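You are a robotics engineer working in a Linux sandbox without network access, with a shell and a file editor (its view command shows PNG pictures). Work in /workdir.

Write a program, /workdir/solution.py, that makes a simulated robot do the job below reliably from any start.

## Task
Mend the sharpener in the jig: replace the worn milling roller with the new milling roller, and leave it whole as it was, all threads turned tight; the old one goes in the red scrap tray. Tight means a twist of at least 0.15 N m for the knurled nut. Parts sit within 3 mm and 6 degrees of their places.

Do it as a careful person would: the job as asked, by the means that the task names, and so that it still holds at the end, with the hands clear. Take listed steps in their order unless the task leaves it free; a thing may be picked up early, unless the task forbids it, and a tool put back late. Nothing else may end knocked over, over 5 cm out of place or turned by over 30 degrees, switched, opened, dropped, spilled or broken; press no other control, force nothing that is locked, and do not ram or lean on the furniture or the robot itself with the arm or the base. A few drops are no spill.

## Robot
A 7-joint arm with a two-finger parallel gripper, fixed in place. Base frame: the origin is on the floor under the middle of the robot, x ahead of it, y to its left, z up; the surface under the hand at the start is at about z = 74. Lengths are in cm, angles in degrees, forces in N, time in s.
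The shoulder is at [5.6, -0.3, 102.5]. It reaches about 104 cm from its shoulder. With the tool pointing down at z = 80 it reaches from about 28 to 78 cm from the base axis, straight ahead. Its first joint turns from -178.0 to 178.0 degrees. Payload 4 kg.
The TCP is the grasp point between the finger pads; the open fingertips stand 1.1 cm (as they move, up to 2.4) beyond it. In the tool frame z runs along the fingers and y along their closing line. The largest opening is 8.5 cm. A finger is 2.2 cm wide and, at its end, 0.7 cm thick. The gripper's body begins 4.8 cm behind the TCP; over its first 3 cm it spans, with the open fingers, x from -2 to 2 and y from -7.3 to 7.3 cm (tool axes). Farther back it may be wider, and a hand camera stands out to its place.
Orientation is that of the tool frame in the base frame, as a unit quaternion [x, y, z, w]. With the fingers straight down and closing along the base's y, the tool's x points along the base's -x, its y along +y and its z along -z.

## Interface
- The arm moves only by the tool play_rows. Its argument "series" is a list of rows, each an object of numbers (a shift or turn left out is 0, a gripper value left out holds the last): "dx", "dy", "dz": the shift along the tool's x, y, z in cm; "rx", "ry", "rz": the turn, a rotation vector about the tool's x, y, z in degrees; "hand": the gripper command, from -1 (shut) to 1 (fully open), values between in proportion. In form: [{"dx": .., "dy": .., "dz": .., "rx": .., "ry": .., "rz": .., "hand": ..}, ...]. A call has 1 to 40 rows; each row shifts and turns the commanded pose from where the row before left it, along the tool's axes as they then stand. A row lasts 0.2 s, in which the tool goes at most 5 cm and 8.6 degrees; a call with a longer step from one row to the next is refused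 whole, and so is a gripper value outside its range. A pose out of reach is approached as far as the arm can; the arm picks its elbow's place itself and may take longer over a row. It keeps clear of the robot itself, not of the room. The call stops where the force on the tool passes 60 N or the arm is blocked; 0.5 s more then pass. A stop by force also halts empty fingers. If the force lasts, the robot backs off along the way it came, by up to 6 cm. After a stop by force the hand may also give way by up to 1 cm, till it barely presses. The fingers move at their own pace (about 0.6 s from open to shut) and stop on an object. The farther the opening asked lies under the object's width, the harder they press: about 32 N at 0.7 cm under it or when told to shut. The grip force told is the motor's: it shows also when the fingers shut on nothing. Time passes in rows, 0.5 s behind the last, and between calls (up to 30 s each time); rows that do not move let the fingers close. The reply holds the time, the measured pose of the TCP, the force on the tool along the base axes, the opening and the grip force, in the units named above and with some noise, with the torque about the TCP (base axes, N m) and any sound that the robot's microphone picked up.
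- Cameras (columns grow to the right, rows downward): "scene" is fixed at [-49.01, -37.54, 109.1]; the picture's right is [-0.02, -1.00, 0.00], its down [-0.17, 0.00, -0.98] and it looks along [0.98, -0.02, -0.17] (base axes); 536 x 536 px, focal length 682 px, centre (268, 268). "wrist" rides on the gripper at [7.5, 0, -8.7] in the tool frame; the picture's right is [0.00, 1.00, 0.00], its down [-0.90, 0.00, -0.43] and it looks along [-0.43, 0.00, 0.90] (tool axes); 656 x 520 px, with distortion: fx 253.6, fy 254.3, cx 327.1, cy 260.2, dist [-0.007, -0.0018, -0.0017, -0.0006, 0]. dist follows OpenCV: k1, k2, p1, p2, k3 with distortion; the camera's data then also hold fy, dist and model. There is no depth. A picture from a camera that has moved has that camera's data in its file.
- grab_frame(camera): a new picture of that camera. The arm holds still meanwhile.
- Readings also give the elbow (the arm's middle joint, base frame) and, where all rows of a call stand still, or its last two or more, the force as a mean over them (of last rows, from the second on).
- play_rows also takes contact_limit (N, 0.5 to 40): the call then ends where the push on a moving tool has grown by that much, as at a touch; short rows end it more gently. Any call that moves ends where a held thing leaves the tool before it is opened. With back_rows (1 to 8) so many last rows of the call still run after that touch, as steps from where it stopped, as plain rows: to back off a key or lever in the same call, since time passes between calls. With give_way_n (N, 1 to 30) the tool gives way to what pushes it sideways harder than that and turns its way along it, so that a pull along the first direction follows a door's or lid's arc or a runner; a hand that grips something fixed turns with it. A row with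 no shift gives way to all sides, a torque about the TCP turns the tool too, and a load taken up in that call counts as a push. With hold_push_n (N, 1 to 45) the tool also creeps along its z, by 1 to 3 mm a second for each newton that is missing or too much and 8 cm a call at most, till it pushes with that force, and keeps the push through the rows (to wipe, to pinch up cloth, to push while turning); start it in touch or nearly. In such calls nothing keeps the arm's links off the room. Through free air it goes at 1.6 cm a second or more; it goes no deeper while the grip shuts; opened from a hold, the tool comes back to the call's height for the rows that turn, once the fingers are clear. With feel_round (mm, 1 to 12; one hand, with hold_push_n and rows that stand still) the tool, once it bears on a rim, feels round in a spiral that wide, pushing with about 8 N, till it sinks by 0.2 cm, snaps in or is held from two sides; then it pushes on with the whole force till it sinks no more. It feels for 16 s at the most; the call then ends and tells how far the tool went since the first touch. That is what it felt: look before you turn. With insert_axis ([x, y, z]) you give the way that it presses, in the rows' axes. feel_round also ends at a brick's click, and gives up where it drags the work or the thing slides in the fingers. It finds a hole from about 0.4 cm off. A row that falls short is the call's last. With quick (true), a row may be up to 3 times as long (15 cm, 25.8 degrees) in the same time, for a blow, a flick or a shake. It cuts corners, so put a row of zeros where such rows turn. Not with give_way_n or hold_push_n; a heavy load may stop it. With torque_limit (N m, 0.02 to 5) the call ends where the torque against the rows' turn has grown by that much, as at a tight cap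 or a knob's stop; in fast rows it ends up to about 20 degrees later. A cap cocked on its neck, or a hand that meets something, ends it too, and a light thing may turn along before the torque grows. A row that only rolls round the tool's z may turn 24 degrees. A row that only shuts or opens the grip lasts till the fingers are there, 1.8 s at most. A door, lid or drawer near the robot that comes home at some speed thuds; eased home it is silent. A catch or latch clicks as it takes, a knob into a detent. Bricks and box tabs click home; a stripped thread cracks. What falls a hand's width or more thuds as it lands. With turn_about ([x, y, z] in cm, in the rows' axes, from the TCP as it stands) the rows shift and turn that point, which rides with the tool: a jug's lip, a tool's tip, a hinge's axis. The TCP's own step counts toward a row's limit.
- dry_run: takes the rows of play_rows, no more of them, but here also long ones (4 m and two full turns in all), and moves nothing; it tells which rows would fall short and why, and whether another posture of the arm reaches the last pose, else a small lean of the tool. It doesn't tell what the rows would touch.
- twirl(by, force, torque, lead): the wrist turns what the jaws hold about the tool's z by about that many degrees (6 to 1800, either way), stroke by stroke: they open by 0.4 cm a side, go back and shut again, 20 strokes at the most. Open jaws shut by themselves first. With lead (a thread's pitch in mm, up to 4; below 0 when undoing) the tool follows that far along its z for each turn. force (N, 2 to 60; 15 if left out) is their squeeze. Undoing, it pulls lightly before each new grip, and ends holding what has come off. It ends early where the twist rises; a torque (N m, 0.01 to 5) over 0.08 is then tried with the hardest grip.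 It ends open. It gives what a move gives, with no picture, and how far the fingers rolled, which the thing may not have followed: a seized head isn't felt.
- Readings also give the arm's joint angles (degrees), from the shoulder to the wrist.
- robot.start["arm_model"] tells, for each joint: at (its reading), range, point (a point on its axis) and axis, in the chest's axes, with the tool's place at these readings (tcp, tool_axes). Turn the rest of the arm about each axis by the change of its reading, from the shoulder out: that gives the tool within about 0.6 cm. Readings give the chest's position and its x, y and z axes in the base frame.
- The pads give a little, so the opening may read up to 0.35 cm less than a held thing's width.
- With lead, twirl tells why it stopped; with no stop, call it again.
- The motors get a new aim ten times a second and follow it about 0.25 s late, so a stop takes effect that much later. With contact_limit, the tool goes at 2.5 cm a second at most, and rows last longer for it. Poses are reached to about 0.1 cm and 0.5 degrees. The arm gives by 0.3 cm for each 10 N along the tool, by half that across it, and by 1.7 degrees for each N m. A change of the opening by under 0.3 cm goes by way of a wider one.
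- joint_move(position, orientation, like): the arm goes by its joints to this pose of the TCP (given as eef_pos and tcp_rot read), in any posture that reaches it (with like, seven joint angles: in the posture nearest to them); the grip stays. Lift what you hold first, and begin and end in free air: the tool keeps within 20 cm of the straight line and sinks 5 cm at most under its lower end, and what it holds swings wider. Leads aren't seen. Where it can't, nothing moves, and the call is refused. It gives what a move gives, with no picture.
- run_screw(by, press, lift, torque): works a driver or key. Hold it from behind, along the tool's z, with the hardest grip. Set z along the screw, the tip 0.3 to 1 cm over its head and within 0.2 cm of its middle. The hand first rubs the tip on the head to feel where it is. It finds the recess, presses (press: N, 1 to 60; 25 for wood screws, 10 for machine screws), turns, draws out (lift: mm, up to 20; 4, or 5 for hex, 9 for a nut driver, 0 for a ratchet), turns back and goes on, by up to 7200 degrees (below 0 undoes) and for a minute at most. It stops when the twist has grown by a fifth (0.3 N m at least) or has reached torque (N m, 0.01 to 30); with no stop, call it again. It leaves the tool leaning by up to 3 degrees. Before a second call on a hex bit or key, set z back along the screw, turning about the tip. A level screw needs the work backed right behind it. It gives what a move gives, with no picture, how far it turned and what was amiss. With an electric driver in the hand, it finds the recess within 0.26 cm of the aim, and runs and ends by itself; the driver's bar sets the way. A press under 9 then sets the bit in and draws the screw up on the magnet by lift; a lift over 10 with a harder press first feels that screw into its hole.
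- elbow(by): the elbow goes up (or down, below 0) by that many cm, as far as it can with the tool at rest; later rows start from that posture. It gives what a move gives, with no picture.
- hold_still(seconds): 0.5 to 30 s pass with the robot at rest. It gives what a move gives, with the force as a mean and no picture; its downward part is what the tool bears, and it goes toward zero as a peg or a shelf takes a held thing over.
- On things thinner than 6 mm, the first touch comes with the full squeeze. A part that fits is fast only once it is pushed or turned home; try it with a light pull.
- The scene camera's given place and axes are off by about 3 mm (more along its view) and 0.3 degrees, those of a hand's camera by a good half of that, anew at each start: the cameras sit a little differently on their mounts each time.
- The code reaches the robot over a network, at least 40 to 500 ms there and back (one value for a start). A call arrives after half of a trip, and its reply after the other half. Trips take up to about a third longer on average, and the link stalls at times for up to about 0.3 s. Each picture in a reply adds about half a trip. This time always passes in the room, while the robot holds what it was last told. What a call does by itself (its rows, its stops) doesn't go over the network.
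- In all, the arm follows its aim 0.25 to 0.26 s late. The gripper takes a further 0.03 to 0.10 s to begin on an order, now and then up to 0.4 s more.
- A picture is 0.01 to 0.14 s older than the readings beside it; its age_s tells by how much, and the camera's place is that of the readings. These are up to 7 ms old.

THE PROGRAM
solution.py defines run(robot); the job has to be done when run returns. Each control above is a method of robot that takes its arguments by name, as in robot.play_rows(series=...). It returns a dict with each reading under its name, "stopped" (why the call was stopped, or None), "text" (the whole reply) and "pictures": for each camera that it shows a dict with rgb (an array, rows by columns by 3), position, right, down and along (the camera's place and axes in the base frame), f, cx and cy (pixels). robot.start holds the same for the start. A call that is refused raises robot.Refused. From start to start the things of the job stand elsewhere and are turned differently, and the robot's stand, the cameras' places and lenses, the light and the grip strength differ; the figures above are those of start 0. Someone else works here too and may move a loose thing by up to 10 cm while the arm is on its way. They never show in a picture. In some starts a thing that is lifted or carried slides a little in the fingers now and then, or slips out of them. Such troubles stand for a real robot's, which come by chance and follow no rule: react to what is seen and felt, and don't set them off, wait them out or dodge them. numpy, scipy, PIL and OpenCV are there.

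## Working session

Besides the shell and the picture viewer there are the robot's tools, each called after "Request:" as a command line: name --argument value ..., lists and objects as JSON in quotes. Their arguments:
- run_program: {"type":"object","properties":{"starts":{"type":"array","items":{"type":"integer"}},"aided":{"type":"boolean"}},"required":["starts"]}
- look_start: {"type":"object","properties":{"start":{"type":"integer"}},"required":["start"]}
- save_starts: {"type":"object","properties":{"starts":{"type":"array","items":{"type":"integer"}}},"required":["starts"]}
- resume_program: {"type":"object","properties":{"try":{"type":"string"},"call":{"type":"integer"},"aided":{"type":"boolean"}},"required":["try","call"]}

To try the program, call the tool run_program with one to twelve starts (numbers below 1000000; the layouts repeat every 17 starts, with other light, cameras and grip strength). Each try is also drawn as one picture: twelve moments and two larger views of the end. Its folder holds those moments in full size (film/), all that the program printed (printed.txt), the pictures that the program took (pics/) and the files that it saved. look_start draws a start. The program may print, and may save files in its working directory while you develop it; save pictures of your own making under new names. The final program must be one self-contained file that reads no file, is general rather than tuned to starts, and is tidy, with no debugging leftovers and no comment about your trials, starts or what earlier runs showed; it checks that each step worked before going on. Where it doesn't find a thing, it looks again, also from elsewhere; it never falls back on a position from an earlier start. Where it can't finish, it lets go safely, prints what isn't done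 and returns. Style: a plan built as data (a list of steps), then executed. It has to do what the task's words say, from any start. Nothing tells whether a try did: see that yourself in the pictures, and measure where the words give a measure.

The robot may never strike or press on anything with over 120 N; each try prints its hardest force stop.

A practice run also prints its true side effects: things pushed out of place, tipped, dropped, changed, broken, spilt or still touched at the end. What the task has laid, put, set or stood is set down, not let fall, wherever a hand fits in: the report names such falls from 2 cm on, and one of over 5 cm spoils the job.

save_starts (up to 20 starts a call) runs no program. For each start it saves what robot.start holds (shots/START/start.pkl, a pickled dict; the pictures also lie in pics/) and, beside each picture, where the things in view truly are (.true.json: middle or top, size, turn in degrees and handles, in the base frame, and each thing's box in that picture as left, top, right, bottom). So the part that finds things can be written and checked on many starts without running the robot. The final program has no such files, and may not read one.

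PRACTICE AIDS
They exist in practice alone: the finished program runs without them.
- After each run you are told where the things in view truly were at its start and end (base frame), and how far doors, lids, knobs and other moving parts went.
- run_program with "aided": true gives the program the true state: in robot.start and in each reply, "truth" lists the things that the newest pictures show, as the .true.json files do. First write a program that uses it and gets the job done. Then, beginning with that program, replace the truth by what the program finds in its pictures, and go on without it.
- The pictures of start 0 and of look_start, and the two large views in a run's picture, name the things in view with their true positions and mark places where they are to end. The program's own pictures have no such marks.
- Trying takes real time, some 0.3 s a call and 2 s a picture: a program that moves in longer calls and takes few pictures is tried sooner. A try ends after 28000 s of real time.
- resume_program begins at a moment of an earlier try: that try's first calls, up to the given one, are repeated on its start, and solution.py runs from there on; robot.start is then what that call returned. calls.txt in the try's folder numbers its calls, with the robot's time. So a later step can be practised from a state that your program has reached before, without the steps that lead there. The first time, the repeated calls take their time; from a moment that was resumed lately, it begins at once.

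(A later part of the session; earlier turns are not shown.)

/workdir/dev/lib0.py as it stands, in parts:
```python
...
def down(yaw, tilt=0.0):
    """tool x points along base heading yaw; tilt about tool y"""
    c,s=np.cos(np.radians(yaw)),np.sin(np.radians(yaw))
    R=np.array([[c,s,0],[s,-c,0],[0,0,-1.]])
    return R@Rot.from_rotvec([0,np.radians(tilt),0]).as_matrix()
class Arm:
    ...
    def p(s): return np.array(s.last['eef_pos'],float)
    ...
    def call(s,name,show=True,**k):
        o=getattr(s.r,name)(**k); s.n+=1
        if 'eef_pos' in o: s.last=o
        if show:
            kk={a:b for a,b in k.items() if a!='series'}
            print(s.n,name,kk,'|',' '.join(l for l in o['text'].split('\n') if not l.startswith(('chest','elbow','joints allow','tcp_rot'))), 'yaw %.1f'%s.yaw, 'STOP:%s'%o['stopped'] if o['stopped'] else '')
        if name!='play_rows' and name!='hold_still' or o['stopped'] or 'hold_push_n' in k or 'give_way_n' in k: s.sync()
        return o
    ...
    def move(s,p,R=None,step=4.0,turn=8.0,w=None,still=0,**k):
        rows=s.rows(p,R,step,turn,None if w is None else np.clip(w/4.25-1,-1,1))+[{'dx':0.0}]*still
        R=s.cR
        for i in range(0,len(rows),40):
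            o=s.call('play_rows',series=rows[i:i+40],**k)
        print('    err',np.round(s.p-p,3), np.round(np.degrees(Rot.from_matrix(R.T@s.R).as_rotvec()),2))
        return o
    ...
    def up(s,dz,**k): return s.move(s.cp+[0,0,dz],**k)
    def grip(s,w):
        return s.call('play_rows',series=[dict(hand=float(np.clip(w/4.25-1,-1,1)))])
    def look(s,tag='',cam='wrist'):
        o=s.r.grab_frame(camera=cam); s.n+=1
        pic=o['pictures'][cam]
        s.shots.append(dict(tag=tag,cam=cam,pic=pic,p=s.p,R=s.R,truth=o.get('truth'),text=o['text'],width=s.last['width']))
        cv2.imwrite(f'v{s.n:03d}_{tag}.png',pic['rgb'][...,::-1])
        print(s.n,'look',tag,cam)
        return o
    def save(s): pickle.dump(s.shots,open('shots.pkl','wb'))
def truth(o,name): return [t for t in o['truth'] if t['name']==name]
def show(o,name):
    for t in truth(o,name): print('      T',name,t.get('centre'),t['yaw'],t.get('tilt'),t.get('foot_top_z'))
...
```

Request:
run_program --starts '[0]' --aided true

```text
start 0: the program ran to its end; ended at 153 s after 29 calls; force stops 0; side effects: none; picture: runs/003_start0/film.png
truly, at the start (base frame, cm): new milling roller middle [18.8, -51.5, 78.3], turned -140.0 degrees; ring gear middle [39.6, -38.2, 85.3], turned -135.0 degrees; sharpener top middle [39.6, -38.2, 87.0], turned -135.0 degrees; knurled nut middle [42.4, -35.3, 88.3], turned -135.0 degrees; knurled nut middle [36.8, -41.0, 88.3], turned -135.0 degrees; worn milling roller middle [38.8, -37.4, 83.6], turned -135.0 degrees; red scrap tray top [29.7, -56.6, 74.4], turned -135.0 degrees; sharpener body middle [39.6, -38.2, 81.5], turned -135.0 degrees; roller holder middle [18.8, -51.5, 75.6], turned -140.0 degrees
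truly, at the end (base frame, cm): new milling roller middle [18.8, -51.5, 78.3], turned -140.0 degrees; ring gear middle [39.6, -38.2, 85.3], turned -135.0 degrees; sharpener top middle [39.6, -38.2, 87.0], turned -135.0 degrees; knurled nut middle [42.4, -35.4, 88.3], turned -135.0 degrees; knurled nut middle [36.8, -41.0, 88.7], turned -135.0 degrees; worn milling roller middle [38.8, -37.4, 83.6], turned -135.0 degrees; red scrap tray top [29.7, -56.6, 74.4], turned -135.0 degrees; sharpener body middle [39.6, -38.2, 81.5], turned -135.0 degrees; scrap tray middle [29.7, -56.6, 75.4], turned -135.0 degrees; roller holder middle [18.8, -51.5, 75.6], turned -140.0 degrees; leaflet middle [63.2, -68.1, 87.3], turned -141.0 degrees
 -40.97, 93.9] force: [1.0, 0.3, -0.9] torque: [-0.02, 0.05, 0.03] width: 3.85 grasp_force: 0.0 joint angles: [-44.2, 32.7, 15.2, 82.6, -9.3, 65.9, -74.1] yaw 225.0 
    err [-0.062  0.058 -0.1  ] [-0.02 -0.26 -0.03]
19 play_rows {} | time_s: 18.4 eef_pos: [36.81, -41.06, 94.05] force: [0.4, 0.0, 0.3] torque: [0.01, 0.03, 0.01] width: 3.85 grasp_force: 0.1 joint angles: [-44.2, 32.8, 15.2, 82.1, -9.3, 66.2, -74.1] yaw 225.0 
    err [ 0.038 -0.032  0.05 ] [ 0.13 -0.32 -0.03]
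20 play_rows {'contact_limit': 5} | time_s: 20.2 eef_pos: [36.75, -41.14, 90.76] force: [-0.8, -0.1, -1.2] torque: [0.02, -0.01, -0.02] width: 3.85 grasp_force: 0.1 joint angles: [-45.2, 34.9, 13.7, 85.0, -9.2, 61.3, -74.0] yaw 225.0 
    err [-0.022 -0.112  0.06 ] [-0.02 -0.26 -0.03]
21 play_rows {} | time_s: 21.2 eef_pos: [36.83, -41.08, 90.76] force: [0.0, 0.3, -0.5] torque: [0.0, 0.0, 0.02] width: 3.85 grasp_force: 0.1 joint angles: [-44.4, 34.8, 14.1, 85.1, -8.6, 61.0, -74.7] yaw 225.0 
    err [ 0.058 -0.052  0.06 ] [-0.03  0.36 -0.03]
22 play_rows {} | time_s: 22.1 eef_pos: [36.74, -41.0, 90.65] force: [0.2, -0.2, -0.2] torque: [-0.02, 0.0, 0.0] width: 3.85 grasp_force: 0.0 joint angles: [-45.1, 34.7, 13.7, 85.4, -9.2, 61.0, -74.1] yaw 225.0 
    err [-0.032  0.028 -0.05 ] [ 0.13 -0.32 -0.03]
23 play_rows {} | time_s: 23.1 eef_pos: [36.82, -41.06, 90.67] force: [-0.2, 0.3, -0.4] torque: [0.03, 0.01, 0.02] width: 3.85 grasp_force: 0.1 joint angles: [-44.4, 34.8, 14.1, 85.3, -8.7, 60.8, -74.7] yaw 225.0 
    err [ 0.048 -0.032 -0.03 ] [ 0.08  0.41 -0.03]
24 look nut wrist
25 twirl {'by': -720, 'lead': -1, 'force': 15} | time_s: 82.0 eef_pos: [36.81, -41.0, 90.86] force: [-0.2, 0.1, -0.4] mean force: [0.07, -0.06, -0.02] torque: [0.0, -0.01, -0.01] width: 3.79 grasp_force: 0.0 joint angles: [-64.9, 36.0, -20.0, 84.8, 13.9, 61.1, 86.8] fingers rolled: -720.0 strokes: 5 yaw 45.0 
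26 look nut2 wrist
      T knurled nut [42.4, -35.3, 88.3] -134.0 0 [87.1, 89.5]
      T knurled nut [36.8, -41.1, 88.5] -135.0 0 [87.3, 89.7]
27 twirl {'by': -720, 'lead': -1, 'force': 15} | time_s: 152.4 eef_pos: [36.76, -41.04, 91.12] force: [0.4, 0.3, 0.1] mean force: [0.07, -0.14, -0.06] torque: [-0.01, 0.02, -0.01] width: 3.79 grasp_force: 0.0 joint angles: [-64.6, 35.6, -19.2, 84.7, 13.1, 61.3, 87.6] fingers rolled: -720.0 strokes: 6 yaw 45.0 
28 look nut3 wrist
      T knurled nut [42.4, -35.4, 88.3] -135.0 0 [87.1, 89.5]
      T knurled nut [36.8, -41.0, 88.7] -135.0 0 [87.5, 89.9]
29 look sc scene
```

```bash
cd /workdir/runs; cat $(ls -d * | tail -1)/printed.txt | sed -e 's/joint angles: \[[^]]*\]//' | cut -c1-600
```

```text
1 play_rows {} | time_s: 2.2 eef_pos: [39.76, -38.2, 95.99] force: [-0.6, 0.0, 0.3] torque: [0.05, -0.04, -0.02] width: 8.53 grasp_force: 0.2  yaw 225.0 
    err [ 0.16  0.   -0.01] [ 0.11  0.04 -0.03]
2 hold_still {'seconds': 1} | time_s: 3.7 eef_pos: [39.72, -38.2, 96.04] force: [1.3, 0.4, 0.8] mean force: [0.0, -0.13, 0.09] torque: [0.01, -0.02, 0.0] width: 8.53 grasp_force: 0.2  yaw 225.0 
3 hold_still {'seconds': 1} | time_s: 5.3 eef_pos: [39.72, -38.2, 96.03] force: [0.4, 0.2, -0.2] mean force: [0.0, 0.28, -0.07] torque: [-0.01, 0.02, 0.01] width: 8.53 grasp_force: 0.1  yaw 225.0 
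[0.1, 0, 0]
4 play_rows {} | time_s: 6.2 eef_pos: [39.72, -38.2, 96.03] force: [0.4, -0.4, -0.4] torque: [0.0, 0.02, 0.01] width: 8.53 grasp_force: 0.1  yaw 225.0 
    err [0.02 0.   0.03] [ 0.26 -0.02 -0.03]
[0.1, 0, 0]
5 play_rows {} | time_s: 7.0 eef_pos: [39.84, -38.21, 96.03] force: [0.2, -0.2, -0.1] torque: [0.0, 0.0, 0.0] width: 8.53 grasp_force: 0.0  yaw 225.0 
    err [ 0.04 -0.01  0.03] [ 0.11  0.04 -0.03]
[-0.1, 0, 0]
6 play_rows {} | time_s: 7.7 eef_pos: [39.73, -38.21, 96.02] force: [0.3, 0.1, 0.4] torque: [-0.01, 0.03, 0.02] width: 8.53 grasp_force: 0.1  yaw 225.0 
    err [ 0.03 -0.01  0.02] [ 0.21  0.09 -0.03]
[-0.1, 0, 0]
7 play_rows {} | time_s: 8.5 eef_pos: [39.61, -38.19, 95.97] force: [-0.1, -0.3, 1.2] torque: [-0.01, -0.01, 0.0] width: 8.53 grasp_force: 0.1  yaw 225.0 
    err [ 0.01  0.01 -0.03] [ 0.26 -0.02 -0.03]
[0, 0.05, 0]
8 play_rows {} | time_s: 9.2 eef_pos: [39.61, -38.19, 95.98] force: [-0.5, 0.0, 0.3] torque: [0.0, 0.01, 0.0] width: 8.53 grasp_force: 0.0  yaw 225.0 
    err [ 0.01 -0.04 -0.02] [ 0.26 -0.02 -0.03]
[0, 0.05, 0]
9 play_rows {} | time_s: 10.0 eef_pos: [39.61, -38.08, 95.97] force: [0.5, 0.2, 0.6] torque: [0.02, 0.0, 0.01] width: 8.53 grasp_force: 0.0  yaw 225.0 
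    err [ 0.01  0.02 -0.03] [ 0.21  0.09 -0.03]
[0, 0.05, 0]
10 play_rows {} | time_s: 10.7 eef_pos: [39.6, -37.98, 95.98] force: [0.0, -1.2, -0.2] torque: [0.03, 0.02, -0.01] width: 8.53 grasp_force: 0.0  yaw 225.0 
    err [ 0.    0.07 -0.02] [ 0.21  0.09 -0.03]
[0, -0.05, 0]
11 play_rows {} | time_s: 11.5 eef_pos: [39.6, -37.99, 95.99] force: [-1.0, 0.0, 1.2] torque: [-0.02, -0.01, 0.0] width: 8.53 grasp_force: 0.0  yaw 225.0 
    err [ 0.    0.11 -0.01] [ 0.26 -0.02 -0.03]
[0, -0.05, 0]
12 play_rows {} | time_s: 12.3 eef_pos: [39.61, -38.12, 96.01] force: [0.0, -0.6, -0.7] torque: [0.0, 0.0, -0.03] width: 8.53 grasp_force: 0.1  yaw 225.0 
    err [0.01 0.03 0.01] [ 0.26 -0.02 -0.03]
[0, 0, -0.05]
13 play_rows {} | time_s: 13.0 eef_pos: [39.61, -38.12, 96.0] force: [0.0, 0.7, -0.8] torque: [0.0, -0.03, -0.02] width: 8.53 grasp_force: 0.0  yaw 225.0 
    err [0.01 0.03 0.05] [ 0.11  0.04 -0.03]
[0, 0, -0.05]
14 play_rows {} | time_s: 13.8 eef_pos: [39.62, -38.12, 95.9] force: [-0.8, -0.3, -0.2] torque: [0.01, 0.01, 0.0] width: 8.53 grasp_force: 0.0  yaw 225.0 
    err [0.02 0.03 0.  ] [ 0.26 -0.02 -0.03]
[0, 0, 0.05]
15 play_rows {} | time_s: 14.5 eef_pos: [39.5, -38.25, 95.99] force: [-0.7, 0.9, 0.5] torque: [-0.02, -0.01, 0.0] width: 8.53 grasp_force: 0.1  yaw 225.0 
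    err [-0.1  -0.1   0.04] [ 0.11  0.04 -0.03]
16 play_rows {} | time_s: 15.5 eef_pos: [36.85, -41.02, 94.07] force: [0.0, -0.3, -0.5] torque: [0.02, 0.0, 0.0] width: 3.85 grasp_force: 0.1  yaw 224.9 
    err [0.078 0.008 0.07 ] [-0.04  0.11  0.08]
17 play_rows {} | time_s: 16.4 eef_pos: [36.73, -41.01, 93.95] force: [0.1, -0.4, -0.5] torque: [0.01, -0.01, -0.03] width: 3.85 grasp_force: 0.1  yaw 224.9 
    err [-0.042  0.018 -0.05 ] [0.06 0.15 0.08]
18 play_rows {} | time_s: 17.4 eef_pos: [36.71, -40.97, 93.9] force: [1.0, 0.3, -0.9] torque: [-0.02, 0.05, 0.03] width: 3.85 grasp_force: 0.0  yaw 225.0 
    err [-0.062  0.058 -0.1  ] [-0.02 -0.26 -0.03]
19 play_rows {} | time_s: 18.4 eef_pos: [36.81, -41.06, 94.05] force: [0.4, 0.0, 0.3] torque: [0.01, 0.03, 0.01] width: 3.85 grasp_force: 0.1  yaw 225.0 
    err [ 0.038 -0.032  0.05 ] [ 0.13 -0.32 -0.03]
20 play_rows {'contact_limit': 5} | time_s: 20.2 eef_pos: [36.75, -41.14, 90.76] force: [-0.8, -0.1, -1.2] torque: [0.02, -0.01, -0.02] width: 3.85 grasp_force: 0.1  yaw 225.0 
    err [-0.022 -0.112  0.06 ] [-0.02 -0.26 -0.03]
21 play_rows {} | time_s: 21.2 eef_pos: [36.83, -41.08, 90.76] force: [0.0, 0.3, -0.5] torque: [0.0, 0.0, 0.02] width: 3.85 grasp_force: 0.1  yaw 225.0 
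    err [ 0.058 -0.052  0.06 ] [-0.03  0.36 -0.03]
22 play_rows {} | time_s: 22.1 eef_pos: [36.74, -41.0, 90.65] force: [0.2, -0.2, -0.2] torque: [-0.02, 0.0, 0.0] width: 3.85 grasp_force: 0.0  yaw 225.0 
    err [-0.032  0.028 -0.05 ] [ 0.13 -0.32 -0.03]
23 play_rows {} | time_s: 23.1 eef_pos: [36.82, -41.06, 90.67] force: [-0.2, 0.3, -0.4] torque: [0.03, 0.01, 0.02] width: 3.85 grasp_force: 0.1  yaw 225.0 
    err [ 0.048 -0.032 -0.03 ] [ 0.08  0.41 -0.03]
24 look nut wrist
25 twirl {'by': -720, 'lead': -1, 'force': 15} | time_s: 82.0 eef_pos: [36.81, -41.0, 90.86] force: [-0.2, 0.1, -0.4] mean force: [0.07, -0.06, -0.02] torque: [0.0, -0.01, -0.01] width: 3.79 grasp_force: 0.0  fingers rolled: -720.0 strokes: 5 yaw 45.0 
26 look nut2 wrist
      T knurled nut [42.4, -35.3, 88.3] -134.0 0 [87.1, 89.5]
      T knurled nut [36.8, -41.1, 88.5] -135.0 0 [87.3, 89.7]
27 twirl {'by': -720, 'lead': -1, 'force': 15} | time_s: 152.4 eef_pos: [36.76, -41.04, 91.12] force: [0.4, 0.3, 0.1] mean force: [0.07, -0.14, -0.06] torque: [-0.01, 0.02, -0.01] width: 3.79 grasp_force: 0.0  fingers rolled: -720.0 strokes: 6 yaw 45.0 
28 look nut3 wrist
      T knurled nut [42.4, -35.4, 88.3] -135.0 0 [87.1, 89.5]
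      T knurled nut [36.8, -41.0, 88.7] -135.0 0 [87.5, 89.9]
29 look sc scene
```

```bash
cd /workdir && cat dev/lib0.py - > solution.py <<'EOF'
def H(w): return float(np.clip(w/4.25-1,-1,1))
def roll(a,deg,pre=[],post=[],**k):
    n=int(np.ceil(abs(deg)/24))
    o=a.call('play_rows',series=pre+[dict(rz=-deg/n)]*n+post,**k)
    a.cR=a.cR@Rot.from_rotvec([0,0,-np.radians(deg)]).as_matrix()
    for r in pre+post: a.cp=a.cp+[0,0,-r.get('dz',0)]
    return o
def run(robot):
    a=Arm(robot)
    c=np.array(truth(robot.start,'sharpener top')[0]['centre']); c[2]=0
    a.move(c+[0,0,96],down(225))
    n=c+4*U
    a.move(n+[0,0,94],down(150),w=3.5)
    a.look('nut')
    a.move(n+[0,0,90.7],step=1,contact_limit=5)
    for i in range(16):
        a.grip(1.5)
        o=roll(a,288,pre=[dict(dz=-0.08)],post=[dict(dz=0.0)]*3)
        show(o,'knurled nut')
        z=a.p[2]; cp=a.cp.copy()
        if i>6:
            o=a.move(a.cp+[0,0,0.4],step=0.1,contact_limit=4)
            if not o['stopped']: break
            a.move(cp)
        a.grip(3.5)
        roll(a,-288)
    a.up(3)
    o=a.look('off'); show(o,'knurled nut')
    a.look('sc','scene')
    a.save()
EOF
```

```text
(no output)
```

Request:
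run_program --starts '[0]' --aided true

```text
start 0: the program ran to its end; ended at 98 s after 38 calls; force stops 0; side effects: sm nut1 is still touched; picture: runs/004_start0/film.png
truly, at the start (base frame, cm): new milling roller middle [18.8, -51.5, 78.3], turned -140.0 degrees; ring gear middle [39.6, -38.2, 85.3], turned -135.0 degrees; sharpener top middle [39.6, -38.2, 87.0], turned -135.0 degrees; knurled nut middle [42.4, -35.3, 88.3], turned -135.0 degrees; knurled nut middle [36.8, -41.0, 88.3], turned -135.0 degrees; worn milling roller middle [38.8, -37.4, 83.6], turned -135.0 degrees; red scrap tray top [29.7, -56.6, 74.4], turned -135.0 degrees; sharpener body middle [39.6, -38.2, 81.5], turned -135.0 degrees; roller holder middle [18.8, -51.5, 75.6], turned -140.0 degrees
truly, at the end (base frame, cm): new milling roller middle [18.8, -51.5, 78.3], turned -140.0 degrees; ring gear middle [39.6, -38.2, 85.3], turned -135.0 degrees; sharpener top middle [39.6, -38.2, 87.0], turned -135.0 degrees; knurled nut middle [42.4, -35.4, 88.3], turned -135.0 degrees; knurled nut middle [36.8, -41.0, 92.4], turned 6.0 degrees; worn milling roller middle [38.8, -37.4, 83.6], turned -135.0 degrees; red scrap tray top [29.7, -56.6, 74.4], turned -135.0 degrees; sharpener body middle [39.6, -38.2, 81.5], turned -135.0 degrees; scrap tray middle [29.7, -56.6, 75.4], turned -135.0 degrees; roller holder middle [18.8, -51.5, 75.6], turned -140.0 degrees; leaflet middle [63.2, -68.1, 87.3], turned -141.0 degrees
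th: 3.48 grasp_force: 0.1 joint angles: [-15.3, 53.2, 76.6, 86.2, -51.9, 81.6, -116.1] yaw 149.7 
29 play_rows {} | time_s: 78.3 eef_pos: [36.76, -41.03, 91.24] force: [-0.8, -0.3, -0.6] mean force: [0.06, -0.14, -0.1] torque: [-0.05, 0.02, -0.03] width: 2.47 grasp_force: 28.6 joint angles: [-15.3, 53.1, 76.6, 86.3, -51.9, 81.4, -116.1] yaw 149.7 
30 play_rows {} | time_s: 83.5 eef_pos: [36.76, -41.05, 91.32] force: [0.0, 1.3, 0.0] mean force: [-0.47, 1.27, -0.81] torque: [0.01, -0.06, 0.0] width: 2.47 grasp_force: 28.8 joint angles: [-88.1, 56.6, -75.5, 83.0, 55.0, 81.9, 89.9] yaw 77.9 
      T knurled nut [42.4, -35.4, 88.3] -135.0 0 [87.1, 89.5]
      T knurled nut [36.8, -41.1, 88.9] 78.0 0 [87.7, 90.1]
31 play_rows {} | time_s: 84.5 eef_pos: [36.77, -41.06, 91.34] force: [1.3, -0.2, 0.1] mean force: [-0.06, 0.1, -0.26] torque: [0.01, -0.01, 0.0] width: 3.47 grasp_force: 0.1 joint angles: [-88.1, 56.6, -75.5, 83.0, 55.0, 81.9, 89.9] yaw 77.9 
32 play_rows {} | time_s: 89.1 eef_pos: [36.73, -41.09, 91.33] force: [0.1, -0.7, -0.5] torque: [0.09, -0.02, -0.02] width: 3.47 grasp_force: 0.0 joint angles: [-15.2, 54.2, 78.2, 85.8, -53.0, 83.0, -115.7] yaw 149.6 
33 play_rows {} | time_s: 90.0 eef_pos: [36.77, -41.05, 91.29] force: [0.4, -0.6, -0.8] mean force: [-0.05, -0.3, -0.23] torque: [-0.01, 0.01, 0.01] width: 2.48 grasp_force: 28.8 joint angles: [-15.2, 54.1, 78.0, 85.7, -52.8, 82.9, -115.2] yaw 150.2 
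34 play_rows {} | time_s: 95.3 eef_pos: [36.8, -41.01, 91.33] force: [0.3, -0.8, 0.3] mean force: [-0.19, 0.53, 0.63] torque: [-0.01, 0.01, 0.01] width: 2.48 grasp_force: 28.7 joint angles: [-88.4, 58.7, -78.8, 82.7, 57.5, 84.4, 88.5] yaw 78.1 
      T knurled nut [42.4, -35.4, 88.3] -135.0 0 [87.1, 89.5]
      T knurled nut [36.8, -41.0, 88.9] 6.0 0 [87.7, 90.1]
35 play_rows {'contact_limit': 4} | time_s: 96.9 eef_pos: [36.79, -41.03, 91.73] force: [0.5, -0.7, 0.6] torque: [-0.02, 0.0, -0.02] width: 2.48 grasp_force: 28.8 joint angles: [-88.3, 58.4, -78.9, 82.3, 57.3, 84.8, 88.8] yaw 78.1 
    err [ 0.018 -0.002 -0.01 ] [ 0.14 -0.18 -0.07]
36 play_rows {} | time_s: 97.7 eef_pos: [36.79, -40.99, 94.85] force: [-0.4, 0.0, -0.4] torque: [-0.06, -0.02, -0.03] width: 2.48 grasp_force: 29.1 joint angles: [-88.1, 56.0, -79.9, 79.5, 54.9, 87.7, 90.6] yaw 78.1 
    err [0.018 0.038 0.11 ] [ 0.14 -0.18 -0.07]
37 look off wrist
      T knurled nut [42.4, -35.4, 88.3] -135.0 0 [87.1, 89.5]
      T knurled nut [36.8, -41.0, 92.4] 6.0 1 [91.2, 93.6]
38 look sc scene
```

```bash
cd /workdir/runs; cat $(ls -d * | tail -1)/printed.txt | sed -e 's/play_rows//; s/grasp_force/gf/; s/joint angles/j/' | grep -v '42.4' | cut -c1-330
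```

```text
1  {} | time_s: 2.2 eef_pos: [39.76, -38.2, 95.99] force: [-0.6, 0.0, 0.3] torque: [0.05, -0.04, -0.02] width: 8.53 gf: 0.2 j: [-39.5, 31.2, 15.0, 81.0, -8.1, 68.8, -79.6] yaw 225.0 
    err [ 0.16  0.   -0.01] [ 0.11  0.04 -0.03]
2  {} | time_s: 4.7 eef_pos: [36.8, -41.05, 94.0] force: [0.0, -0.5, 0.3] torque: [0.01, -0.02, 0.0] width: 3.53 gf: 0.1 j: [-33.8, 34.7, 32.8, 82.8, -19.4, 68.0, -141.1] yaw 149.7 
    err [ 0.028 -0.022  0.   ] [ 0.08 -0.14  0.27]
3 look nut wrist
4  {'contact_limit': 5} | time_s: 6.7 eef_pos: [36.8, -41.04, 90.67] force: [0.1, 0.5, 0.3] torque: [0.01, 0.03, -0.02] width: 3.53 gf: 0.0 j: [-34.0, 36.9, 32.1, 85.8, -20.9, 63.2, -139.7] yaw 149.9 
    err [ 0.028 -0.012 -0.03 ] [ 0.08 -0.14  0.13]
5  {} | time_s: 7.7 eef_pos: [36.81, -41.02, 90.66] force: [-0.1, -0.1, 0.0] mean force: [-0.06, 0.03, 0.12] torque: [0.01, 0.0, 0.02] width: 2.52 gf: 30.4 j: [-34.0, 36.9, 32.1, 85.8, -20.9, 63.2, -139.7] yaw 149.9 
6  {} | time_s: 13.3 eef_pos: [36.75, -41.05, 90.76] force: [0.0, 0.0, -0.3] mean force: [0.08, 0.18, 0.08] torque: [-0.08, -0.13, 0.06] width: 2.47 gf: 30.0 j: [-87.6, 55.5, -72.7, 83.4, 53.3, 79.7, 90.9] yaw 77.8 
      T knurled nut [36.8, -41.0, 88.4] 152.0 0 [87.2, 89.6]
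7  {} | time_s: 14.3 eef_pos: [36.75, -41.05, 90.77] force: [0.0, 0.3, -0.1] mean force: [-0.08, -0.01, -0.03] torque: [0.01, 0.0, -0.02] width: 3.49 gf: 0.0 j: [-87.7, 55.5, -72.7, 83.4, 53.3, 79.6, 90.9] yaw 77.8 
8  {} | time_s: 18.7 eef_pos: [36.79, -41.0, 90.81] force: [0.4, -0.1, 0.0] torque: [0.02, 0.01, 0.0] width: 3.49 gf: 0.0 j: [-14.6, 55.0, 79.1, 86.7, -54.2, 82.8, -114.5] yaw 149.7 
9  {} | time_s: 19.7 eef_pos: [36.78, -41.02, 90.79] force: [0.0, 0.5, 0.4] mean force: [-0.09, -0.19, -0.02] torque: [-0.02, 0.04, -0.05] width: 2.48 gf: 29.4 j: [-14.7, 55.0, 79.0, 86.7, -54.2, 82.7, -114.5] yaw 149.9 
10  {} | time_s: 25.0 eef_pos: [36.78, -41.1, 90.89] force: [-0.8, 0.7, 0.1] mean force: [-0.08, 0.5, -0.07] torque: [0.01, 0.03, 0.02] width: 2.48 gf: 28.9 j: [-88.4, 58.5, -77.8, 83.2, 57.3, 83.2, 88.5] yaw 77.9 
      T knurled nut [36.8, -41.1, 88.5] 79.0 0 [87.3, 89.7]
11  {} | time_s: 25.9 eef_pos: [36.78, -41.11, 90.9] force: [-0.5, 0.0, 0.7] mean force: [0.02, 0.17, -0.38] torque: [-0.01, -0.01, 0.01] width: 3.49 gf: 0.0 j: [-88.4, 58.5, -77.8, 83.2, 57.3, 83.2, 88.5] yaw 77.9 
12  {} | time_s: 30.4 eef_pos: [36.88, -40.99, 90.84] force: [-0.2, -0.7, 0.8] torque: [0.02, -0.02, -0.01] width: 3.49 gf: 0.0 j: [-15.9, 52.1, 74.0, 86.2, -50.5, 79.9, -117.2] yaw 149.7 
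13  {} | time_s: 31.4 eef_pos: [36.74, -41.06, 90.81] force: [-1.1, 0.5, 0.3] mean force: [-1.1, 0.05, -0.05] torque: [0.01, 0.04, -0.02] width: 2.48 gf: 28.8 j: [-16.1, 52.1, 73.9, 86.3, -50.3, 79.8, -117.1] yaw 149.9 
14  {} | time_s: 36.6 eef_pos: [36.83, -41.12, 90.93] force: [-0.1, 2.3, -0.7] mean force: [-0.1, 2.32, -1.27] torque: [-0.03, 0.02, 0.0] width: 2.48 gf: 28.5 j: [-87.8, 56.6, -74.5, 82.8, 54.5, 81.3, 90.4] yaw 78.0 
      T knurled nut [42.5, -35.5, 88.3] -135.0 0 [87.1, 89.5]
      T knurled nut [36.8, -41.2, 88.5] 7.0 0 [87.3, 89.8]
15  {} | time_s: 37.6 eef_pos: [36.83, -41.13, 90.94] force: [-0.7, -0.2, 0.9] mean force: [0.32, 0.32, -0.3] torque: [-0.01, -0.01, 0.01] width: 3.5 gf: 0.0 j: [-87.8, 56.6, -74.5, 82.8, 54.4, 81.3, 90.4] yaw 77.9 
16  {} | time_s: 42.1 eef_pos: [36.85, -40.98, 90.99] force: [0.4, -1.0, -0.3] torque: [-0.03, 0.04, -0.01] width: 3.5 gf: 0.1 j: [-14.3, 56.8, 82.0, 86.2, -56.2, 85.4, -113.6] yaw 149.6 
17  {} | time_s: 43.0 eef_pos: [36.72, -41.04, 90.94] force: [-0.7, -0.2, 0.6] mean force: [-0.92, -0.2, 0.13] torque: [0.02, 0.03, -0.01] width: 2.49 gf: 28.5 j: [-14.5, 56.7, 81.8, 86.2, -56.0, 85.3, -113.0] yaw 150.2 
18  {} | time_s: 48.2 eef_pos: [36.75, -40.98, 91.01] force: [-0.3, 0.5, 0.0] mean force: [0.07, 0.76, 0.13] torque: [-0.1, -0.06, -0.01] width: 2.49 gf: 28.3 j: [-88.3, 57.4, -76.4, 83.3, 55.9, 82.2, 89.4] yaw 78.1 
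      T knurled nut [36.7, -41.0, 88.6] -66.0 0 [87.4, 89.8]
19  {} | time_s: 49.2 eef_pos: [36.72, -40.99, 91.02] force: [-0.2, 0.3, -0.4] mean force: [0.29, 0.19, 0.08] torque: [0.03, 0.01, 0.02] width: 3.47 gf: 0.0 j: [-88.4, 57.4, -76.4, 83.3, 55.8, 82.1, 89.4] yaw 78.1 
20  {} | time_s: 53.7 eef_pos: [36.76, -41.08, 91.0] force: [0.2, -0.8, 0.1] torque: [0.07, -0.03, -0.01] width: 3.47 gf: 0.0 j: [-15.4, 53.7, 76.9, 86.0, -52.3, 81.9, -116.1] yaw 149.6 
21  {} | time_s: 54.6 eef_pos: [36.78, -41.06, 91.06] force: [0.7, 0.2, 1.8] mean force: [-0.11, 0.24, 0.44] torque: [-0.03, 0.0, 0.03] width: 2.49 gf: 28.3 j: [-15.5, 53.5, 76.7, 85.9, -52.1, 81.9, -115.6] yaw 150.2 
22  {} | time_s: 59.9 eef_pos: [36.77, -41.09, 91.14] force: [0.4, -1.4, 1.0] mean force: [0.27, -0.85, 1.12] torque: [-0.1, -0.01, 0.03] width: 2.49 gf: 28.4 j: [-88.0, 56.4, -74.8, 82.9, 54.5, 81.3, 90.5] yaw 78.0 
      T knurled nut [36.8, -41.1, 88.7] -138.0 0 [87.5, 89.9]
23  {} | time_s: 60.9 eef_pos: [36.75, -41.05, 91.12] force: [1.1, -0.1, -0.1] mean force: [0.35, -0.32, 0.34] torque: [-0.01, 0.03, -0.02] width: 3.48 gf: 0.1 j: [-88.0, 56.4, -74.8, 83.0, 54.5, 81.3, 90.4] yaw 78.0 
24  {} | time_s: 65.5 eef_pos: [36.74, -41.07, 91.13] force: [-0.5, 0.2, 0.3] torque: [0.0, 0.01, -0.04] width: 3.48 gf: 0.2 j: [-14.7, 55.5, 80.2, 86.1, -54.6, 84.0, -114.3] yaw 149.7 
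25  {} | time_s: 66.5 eef_pos: [36.77, -41.04, 91.15] force: [0.9, 1.4, 0.7] mean force: [-0.12, 0.7, 0.39] torque: [0.0, -0.03, 0.0] width: 2.47 gf: 28.8 j: [-14.6, 55.4, 80.2, 86.2, -54.6, 84.0, -114.3] yaw 149.7 
26  {} | time_s: 71.8 eef_pos: [36.77, -41.06, 91.25] force: [1.2, 0.4, 0.3] mean force: [0.38, 1.12, -0.16] torque: [-0.05, 0.0, 0.04] width: 2.47 gf: 28.9 j: [-87.8, 55.7, -73.8, 82.9, 53.5, 80.8, 90.9] yaw 78.0 
      T knurled nut [36.8, -41.1, 88.8] 150.0 0 [87.6, 90.0]
27  {} | time_s: 72.8 eef_pos: [36.76, -41.06, 91.26] force: [-0.1, -0.4, 0.7] mean force: [0.15, 0.61, 0.02] torque: [-0.02, 0.02, -0.01] width: 3.48 gf: 0.0 j: [-87.8, 55.7, -73.8, 82.9, 53.5, 80.8, 90.9] yaw 77.9 
28  {} | time_s: 77.3 eef_pos: [36.77, -41.02, 91.19] force: [-1.1, -0.4, 0.4] torque: [0.03, -0.05, 0.02] width: 3.48 gf: 0.1 j: [-15.3, 53.2, 76.6, 86.2, -51.9, 81.6, -116.1] yaw 149.7 
29  {} | time_s: 78.3 eef_pos: [36.76, -41.03, 91.24] force: [-0.8, -0.3, -0.6] mean force: [0.06, -0.14, -0.1] torque: [-0.05, 0.02, -0.03] width: 2.47 gf: 28.6 j: [-15.3, 53.1, 76.6, 86.3, -51.9, 81.4, -116.1] yaw 149.7 
30  {} | time_s: 83.5 eef_pos: [36.76, -41.05, 91.32] force: [0.0, 1.3, 0.0] mean force: [-0.47, 1.27, -0.81] torque: [0.01, -0.06, 0.0] width: 2.47 gf: 28.8 j: [-88.1, 56.6, -75.5, 83.0, 55.0, 81.9, 89.9] yaw 77.9 
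      T knurled nut [36.8, -41.1, 88.9] 78.0 0 [87.7, 90.1]
31  {} | time_s: 84.5 eef_pos: [36.77, -41.06, 91.34] force: [1.3, -0.2, 0.1] mean force: [-0.06, 0.1, -0.26] torque: [0.01, -0.01, 0.0] width: 3.47 gf: 0.1 j: [-88.1, 56.6, -75.5, 83.0, 55.0, 81.9, 89.9] yaw 77.9 
32  {} | time_s: 89.1 eef_pos: [36.73, -41.09, 91.33] force: [0.1, -0.7, -0.5] torque: [0.09, -0.02, -0.02] width: 3.47 gf: 0.0 j: [-15.2, 54.2, 78.2, 85.8, -53.0, 83.0, -115.7] yaw 149.6 
33  {} | time_s: 90.0 eef_pos: [36.77, -41.05, 91.29] force: [0.4, -0.6, -0.8] mean force: [-0.05, -0.3, -0.23] torque: [-0.01, 0.01, 0.01] width: 2.48 gf: 28.8 j: [-15.2, 54.1, 78.0, 85.7, -52.8, 82.9, -115.2] yaw 150.2 
34  {} | time_s: 95.3 eef_pos: [36.8, -41.01, 91.33] force: [0.3, -0.8, 0.3] mean force: [-0.19, 0.53, 0.63] torque: [-0.01, 0.01, 0.01] width: 2.48 gf: 28.7 j: [-88.4, 58.7, -78.8, 82.7, 57.5, 84.4, 88.5] yaw 78.1 
      T knurled nut [36.8, -41.0, 88.9] 6.0 0 [87.7, 90.1]
35  {'contact_limit': 4} | time_s: 96.9 eef_pos: [36.79, -41.03, 91.73] force: [0.5, -0.7, 0.6] torque: [-0.02, 0.0, -0.02] width: 2.48 gf: 28.8 j: [-88.3, 58.4, -78.9, 82.3, 57.3, 84.8, 88.8] yaw 78.1 
    err [ 0.018 -0.002 -0.01 ] [ 0.14 -0.18 -0.07]
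36  {} | time_s: 97.7 eef_pos: [36.79, -40.99, 94.85] force: [-0.4, 0.0, -0.4] torque: [-0.06, -0.02, -0.03] width: 2.48 gf: 29.1 j: [-88.1, 56.0, -79.9, 79.5, 54.9, 87.7, 90.6] yaw 78.1 
    err [0.018 0.038 0.11 ] [ 0.14 -0.18 -0.07]
37 look off wrist
      T knurled nut [36.8, -41.0, 92.4] 6.0 1 [91.2, 93.6]
38 look sc scene
```

```bash
cd /workdir && cat >> dev/lib0.py <<'EOF'
def H(w): return float(np.clip(w/4.25-1,-1,1))
def roll(a,deg,pre=[],post=[],**k):
    n=int(np.ceil(abs(deg)/24))
    a.cR=a.cR@Rot.from_rotvec([0,0,-np.radians(deg)]).as_matrix()
    for r in pre+post: a.cp=a.cp+[0,0,-r.get('dz',0)]
    return a.call('play_rows',series=pre+[dict(rz=-deg/n)]*n+post,**k)
def tip(w): return 1.1+np.sqrt(5.71**2-(w/2-.54)**2)-4.34
def Z(z): return np.array([0,0,z])
def turn_to(a,yaw):
    cy=np.degrees(np.arctan2(a.cR[1,0],a.cR[0,0]))
    cy=(cy-120)%360+120
    if abs(yaw-cy)>0.01: roll(a,yaw-cy)
def setdown(a,p,ztcp,wopen):
    a.move(p+Z(ztcp+1.0))
    a.move(p+Z(ztcp-0.5),step=0.1,contact_limit=3)
    a.grip(wopen)
    a.up(4)
EOF
cat dev/lib0.py - > solution.py <<'EOF'
def run(robot):
    a=Arm(robot)
    c=np.array(truth(robot.start,'sharpener top')[0]['centre']); c[2]=0
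    a.move(c+[0,0,100],down(180)); a.look('v180')
    a.move(c-16*U+Z(96),down(225))
    for w in (1.4,2.5,5.8,7.5):
        a.move(c-16*U+Z(78),w=w)
        a.look(f'empty{w}')
        a.move(c-16*U+Z(75),step=0.1,contact_limit=2)
        a.call('hold_still',seconds=0.5)
    a.move(c-16*U+Z(96))
    for sgn,park in ((1,c-13*U+12*F),(-1,c-20*U+12*F)):
        n=c+4*U*sgn
        a.move(n+[0,0,94],down(150),w=3.5)
        a.look('nut')
        a.move(n+[0,0,90.7],step=1,contact_limit=5)
        for i in range(16):
            a.grip(1.5)
            o=roll(a,288,pre=[dict(dz=-0.08)])
            z=a.p[2]; cp=a.cp.copy()
            if i>5:
                o=a.move(a.cp+[0,0,0.4],step=0.1,contact_limit=4)
                if not o['stopped']: break
                a.move(cp)
            a.grip(3.5)
            roll(a,-288)
        a.up(3)
        turn_to(a,225)
        o=a.look('off'); show(o,'knurled nut')
        a.move(park+Z(95))
        setdown(a,park,77.6,4)
        o=a.look('parked'); show(o,'knurled nut')
        a.move(park+Z(95))
    for name,zt,park in (('sharpener top',85.85,c-16*U+3*F),('ring gear',85.0,c-16*U-7*F)):
        a.move(c+Z(93),down(225),w=7.5); a.look('before')
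        a.move(c+Z(zt+tip(5.8)),step=1,contact_limit=5)
        a.grip(4.8)
        a.look('held')
        a.up(4.5,step=0.5,contact_limit=10)
        o=a.look('lifted'); show(o,name)
        a.look('sc','scene')
        a.move(park+Z(93))
        setdown(a,park,74.15+tip(5.8),7.5)
        o=a.look('parked'); show(o,name)
        a.move(park+Z(93))
    a.move(c+Z(90),down(225)); a.look('open225')
    a.move(c+1.1*F+Z(90),down(135),w=3); a.look('open135')
    a.move(c+1.1*F+Z(85.1+tip(1.4)),step=1,contact_limit=5)
    a.grip(0.4); a.look('heldr')
    a.up(7,step=0.5,contact_limit=10)
    o=a.look('liftedr'); show(o,'worn milling roller')
    a.look('sc','scene')
    a.move(c-6*F+Z(95)); a.look('inside')
    a.save()
EOF
```

```text
(no output)
```

Request:
run_program --starts '[0]' --aided true

```text
start 0: the program ran to its end; ended at 294 s after 154 calls; force stops 0; side effects: sm worn is still touched; picture: runs/005_start0/film.png
truly, at the start (base frame, cm): new milling roller middle [18.8, -51.5, 78.3], turned -140.0 degrees; ring gear middle [39.6, -38.2, 85.3], turned -135.0 degrees; sharpener top middle [39.6, -38.2, 87.0], turned -135.0 degrees; knurled nut middle [42.4, -35.3, 88.3], turned -135.0 degrees; knurled nut middle [36.8, -41.0, 88.3], turned -135.0 degrees; worn milling roller middle [38.8, -37.4, 83.6], turned -135.0 degrees; red scrap tray top [29.7, -56.6, 74.4], turned -135.0 degrees; sharpener body middle [39.6, -38.2, 81.5], turned -135.0 degrees; roller holder middle [18.8, -51.5, 75.6], turned -140.0 degrees
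truly, at the end (base frame, cm): new milling roller middle [18.8, -51.5, 78.3], turned -140.0 degrees; ring gear middle [51.1, -30.7, 75.3], turned -167.0 degrees; sharpener top middle [48.8, -24.6, 75.3], turned -135.0 degrees; knurled nut middle [45.2, -15.5, 75.2], turned 153.0 degrees; knurled nut middle [40.1, -20.5, 75.2], turned 153.0 degrees; worn milling roller middle [43.8, -42.4, 91.0], turned -135.0 degrees; red scrap tray top [29.7, -56.6, 74.4], turned -135.0 degrees; sharpener body middle [39.6, -38.2, 81.5], turned -135.0 degrees; scrap tray middle [29.7, -56.6, 75.4], turned -135.0 degrees; roller holder middle [18.8, -51.5, 75.6], turned -140.0 degrees; leaflet middle [63.2, -68.1, 87.3], turned -141.0 degrees
: 0.1 joint angles: [-3.5, 69.0, 67.1, 74.7, -62.6, 75.1, -64.8] yaw 224.9 
140 play_rows {} | time_s: 280.4 eef_pos: [55.81, -31.87, 81.56] force: [-0.8, 0.2, 0.3] torque: [0.0, -0.01, 0.02] width: 7.55 grasp_force: 0.1 joint angles: [-3.5, 65.5, 68.4, 73.2, -59.6, 78.2, -66.3] yaw 224.9 
    err [ 0.   -0.12  0.  ] [ 0.04 -0.11  0.  ]
141 look parked wrist
      T ring gear [51.1, -30.7, 75.3] -167.0 10 [74.0, 76.5]
142 play_rows {} | time_s: 281.9 eef_pos: [55.73, -31.69, 92.98] force: [0.1, 0.6, 0.7] torque: [0.0, 0.0, -0.05] width: 7.55 grasp_force: 0.1 joint angles: [-3.9, 57.7, 73.0, 65.3, -53.7, 89.7, -70.9] yaw 224.9 
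    err [-0.133  0.146 -0.02 ] [ 0.04 -0.11  0.  ]
143 play_rows {} | time_s: 283.4 eef_pos: [39.41, -38.26, 89.89] force: [-0.1, 0.2, 0.4] torque: [-0.04, 0.02, 0.0] width: 7.55 grasp_force: 0.1 joint angles: [-11.1, 52.6, 74.3, 88.4, -51.4, 78.5, -44.9] yaw 224.9 
    err [-0.19 -0.06 -0.11] [0.11 0.04 0.08]
144 look open225 wrist
145 play_rows {} | time_s: 286.6 eef_pos: [38.76, -37.41, 89.88] force: [0.1, -0.3, -0.9] torque: [0.0, -0.03, -0.03] width: 3.04 grasp_force: 0.1 joint angles: [-7.6, 62.4, 90.3, 90.6, -62.1, 89.7, -127.0] yaw 134.7 
    err [-0.062  0.012 -0.12 ] [ 0.36 -0.03  0.28]
146 look open135 wrist
147 play_rows {'contact_limit': 5} | time_s: 288.2 eef_pos: [38.79, -37.42, 87.46] force: [0.1, 0.4, -0.7] torque: [-0.01, -0.04, 0.02] width: 3.04 grasp_force: 0.0 joint angles: [-7.8, 64.1, 88.4, 92.3, -63.9, 87.3, -126.0] yaw 134.8 
    err [-0.032  0.002 -0.108] [0.3  0.12 0.18]
148 play_rows {} | time_s: 289.2 eef_pos: [38.8, -37.4, 87.44] force: [0.6, 0.7, 0.7] mean force: [0.22, 0.42, 0.18] torque: [0.02, -0.04, -0.01] width: 1.41 grasp_force: 31.1 joint angles: [-7.8, 64.1, 88.4, 92.3, -63.9, 87.3, -126.0] yaw 134.9 
149 look heldr wrist
150 play_rows {'contact_limit': 10} | time_s: 292.7 eef_pos: [38.8, -37.45, 94.5] force: [0.3, -0.5, -0.2] torque: [-0.02, -0.01, 0.0] width: 1.41 grasp_force: 30.4 joint angles: [-7.7, 58.4, 92.1, 86.4, -58.3, 93.5, -129.4] yaw 134.8 
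    err [-0.022 -0.028 -0.068] [0.3  0.12 0.18]
151 look liftedr wrist
      T worn milling roller [38.8, -37.4, 90.7] -135.0 1 [87.8, 93.6]
152 look sc scene
153 play_rows {} | time_s: 293.8 eef_pos: [43.82, -42.46, 94.74] force: [-0.3, -0.5, -1.3] torque: [0.0, -0.02, -0.04] width: 1.41 grasp_force: 30.4 joint angles: [-15.8, 61.8, 88.1, 68.9, -62.5, 98.2, -138.9] yaw 134.8 
    err [-0.023 -0.017 -0.26 ] [0.34 0.23 0.18]
154 look inside wrist
```

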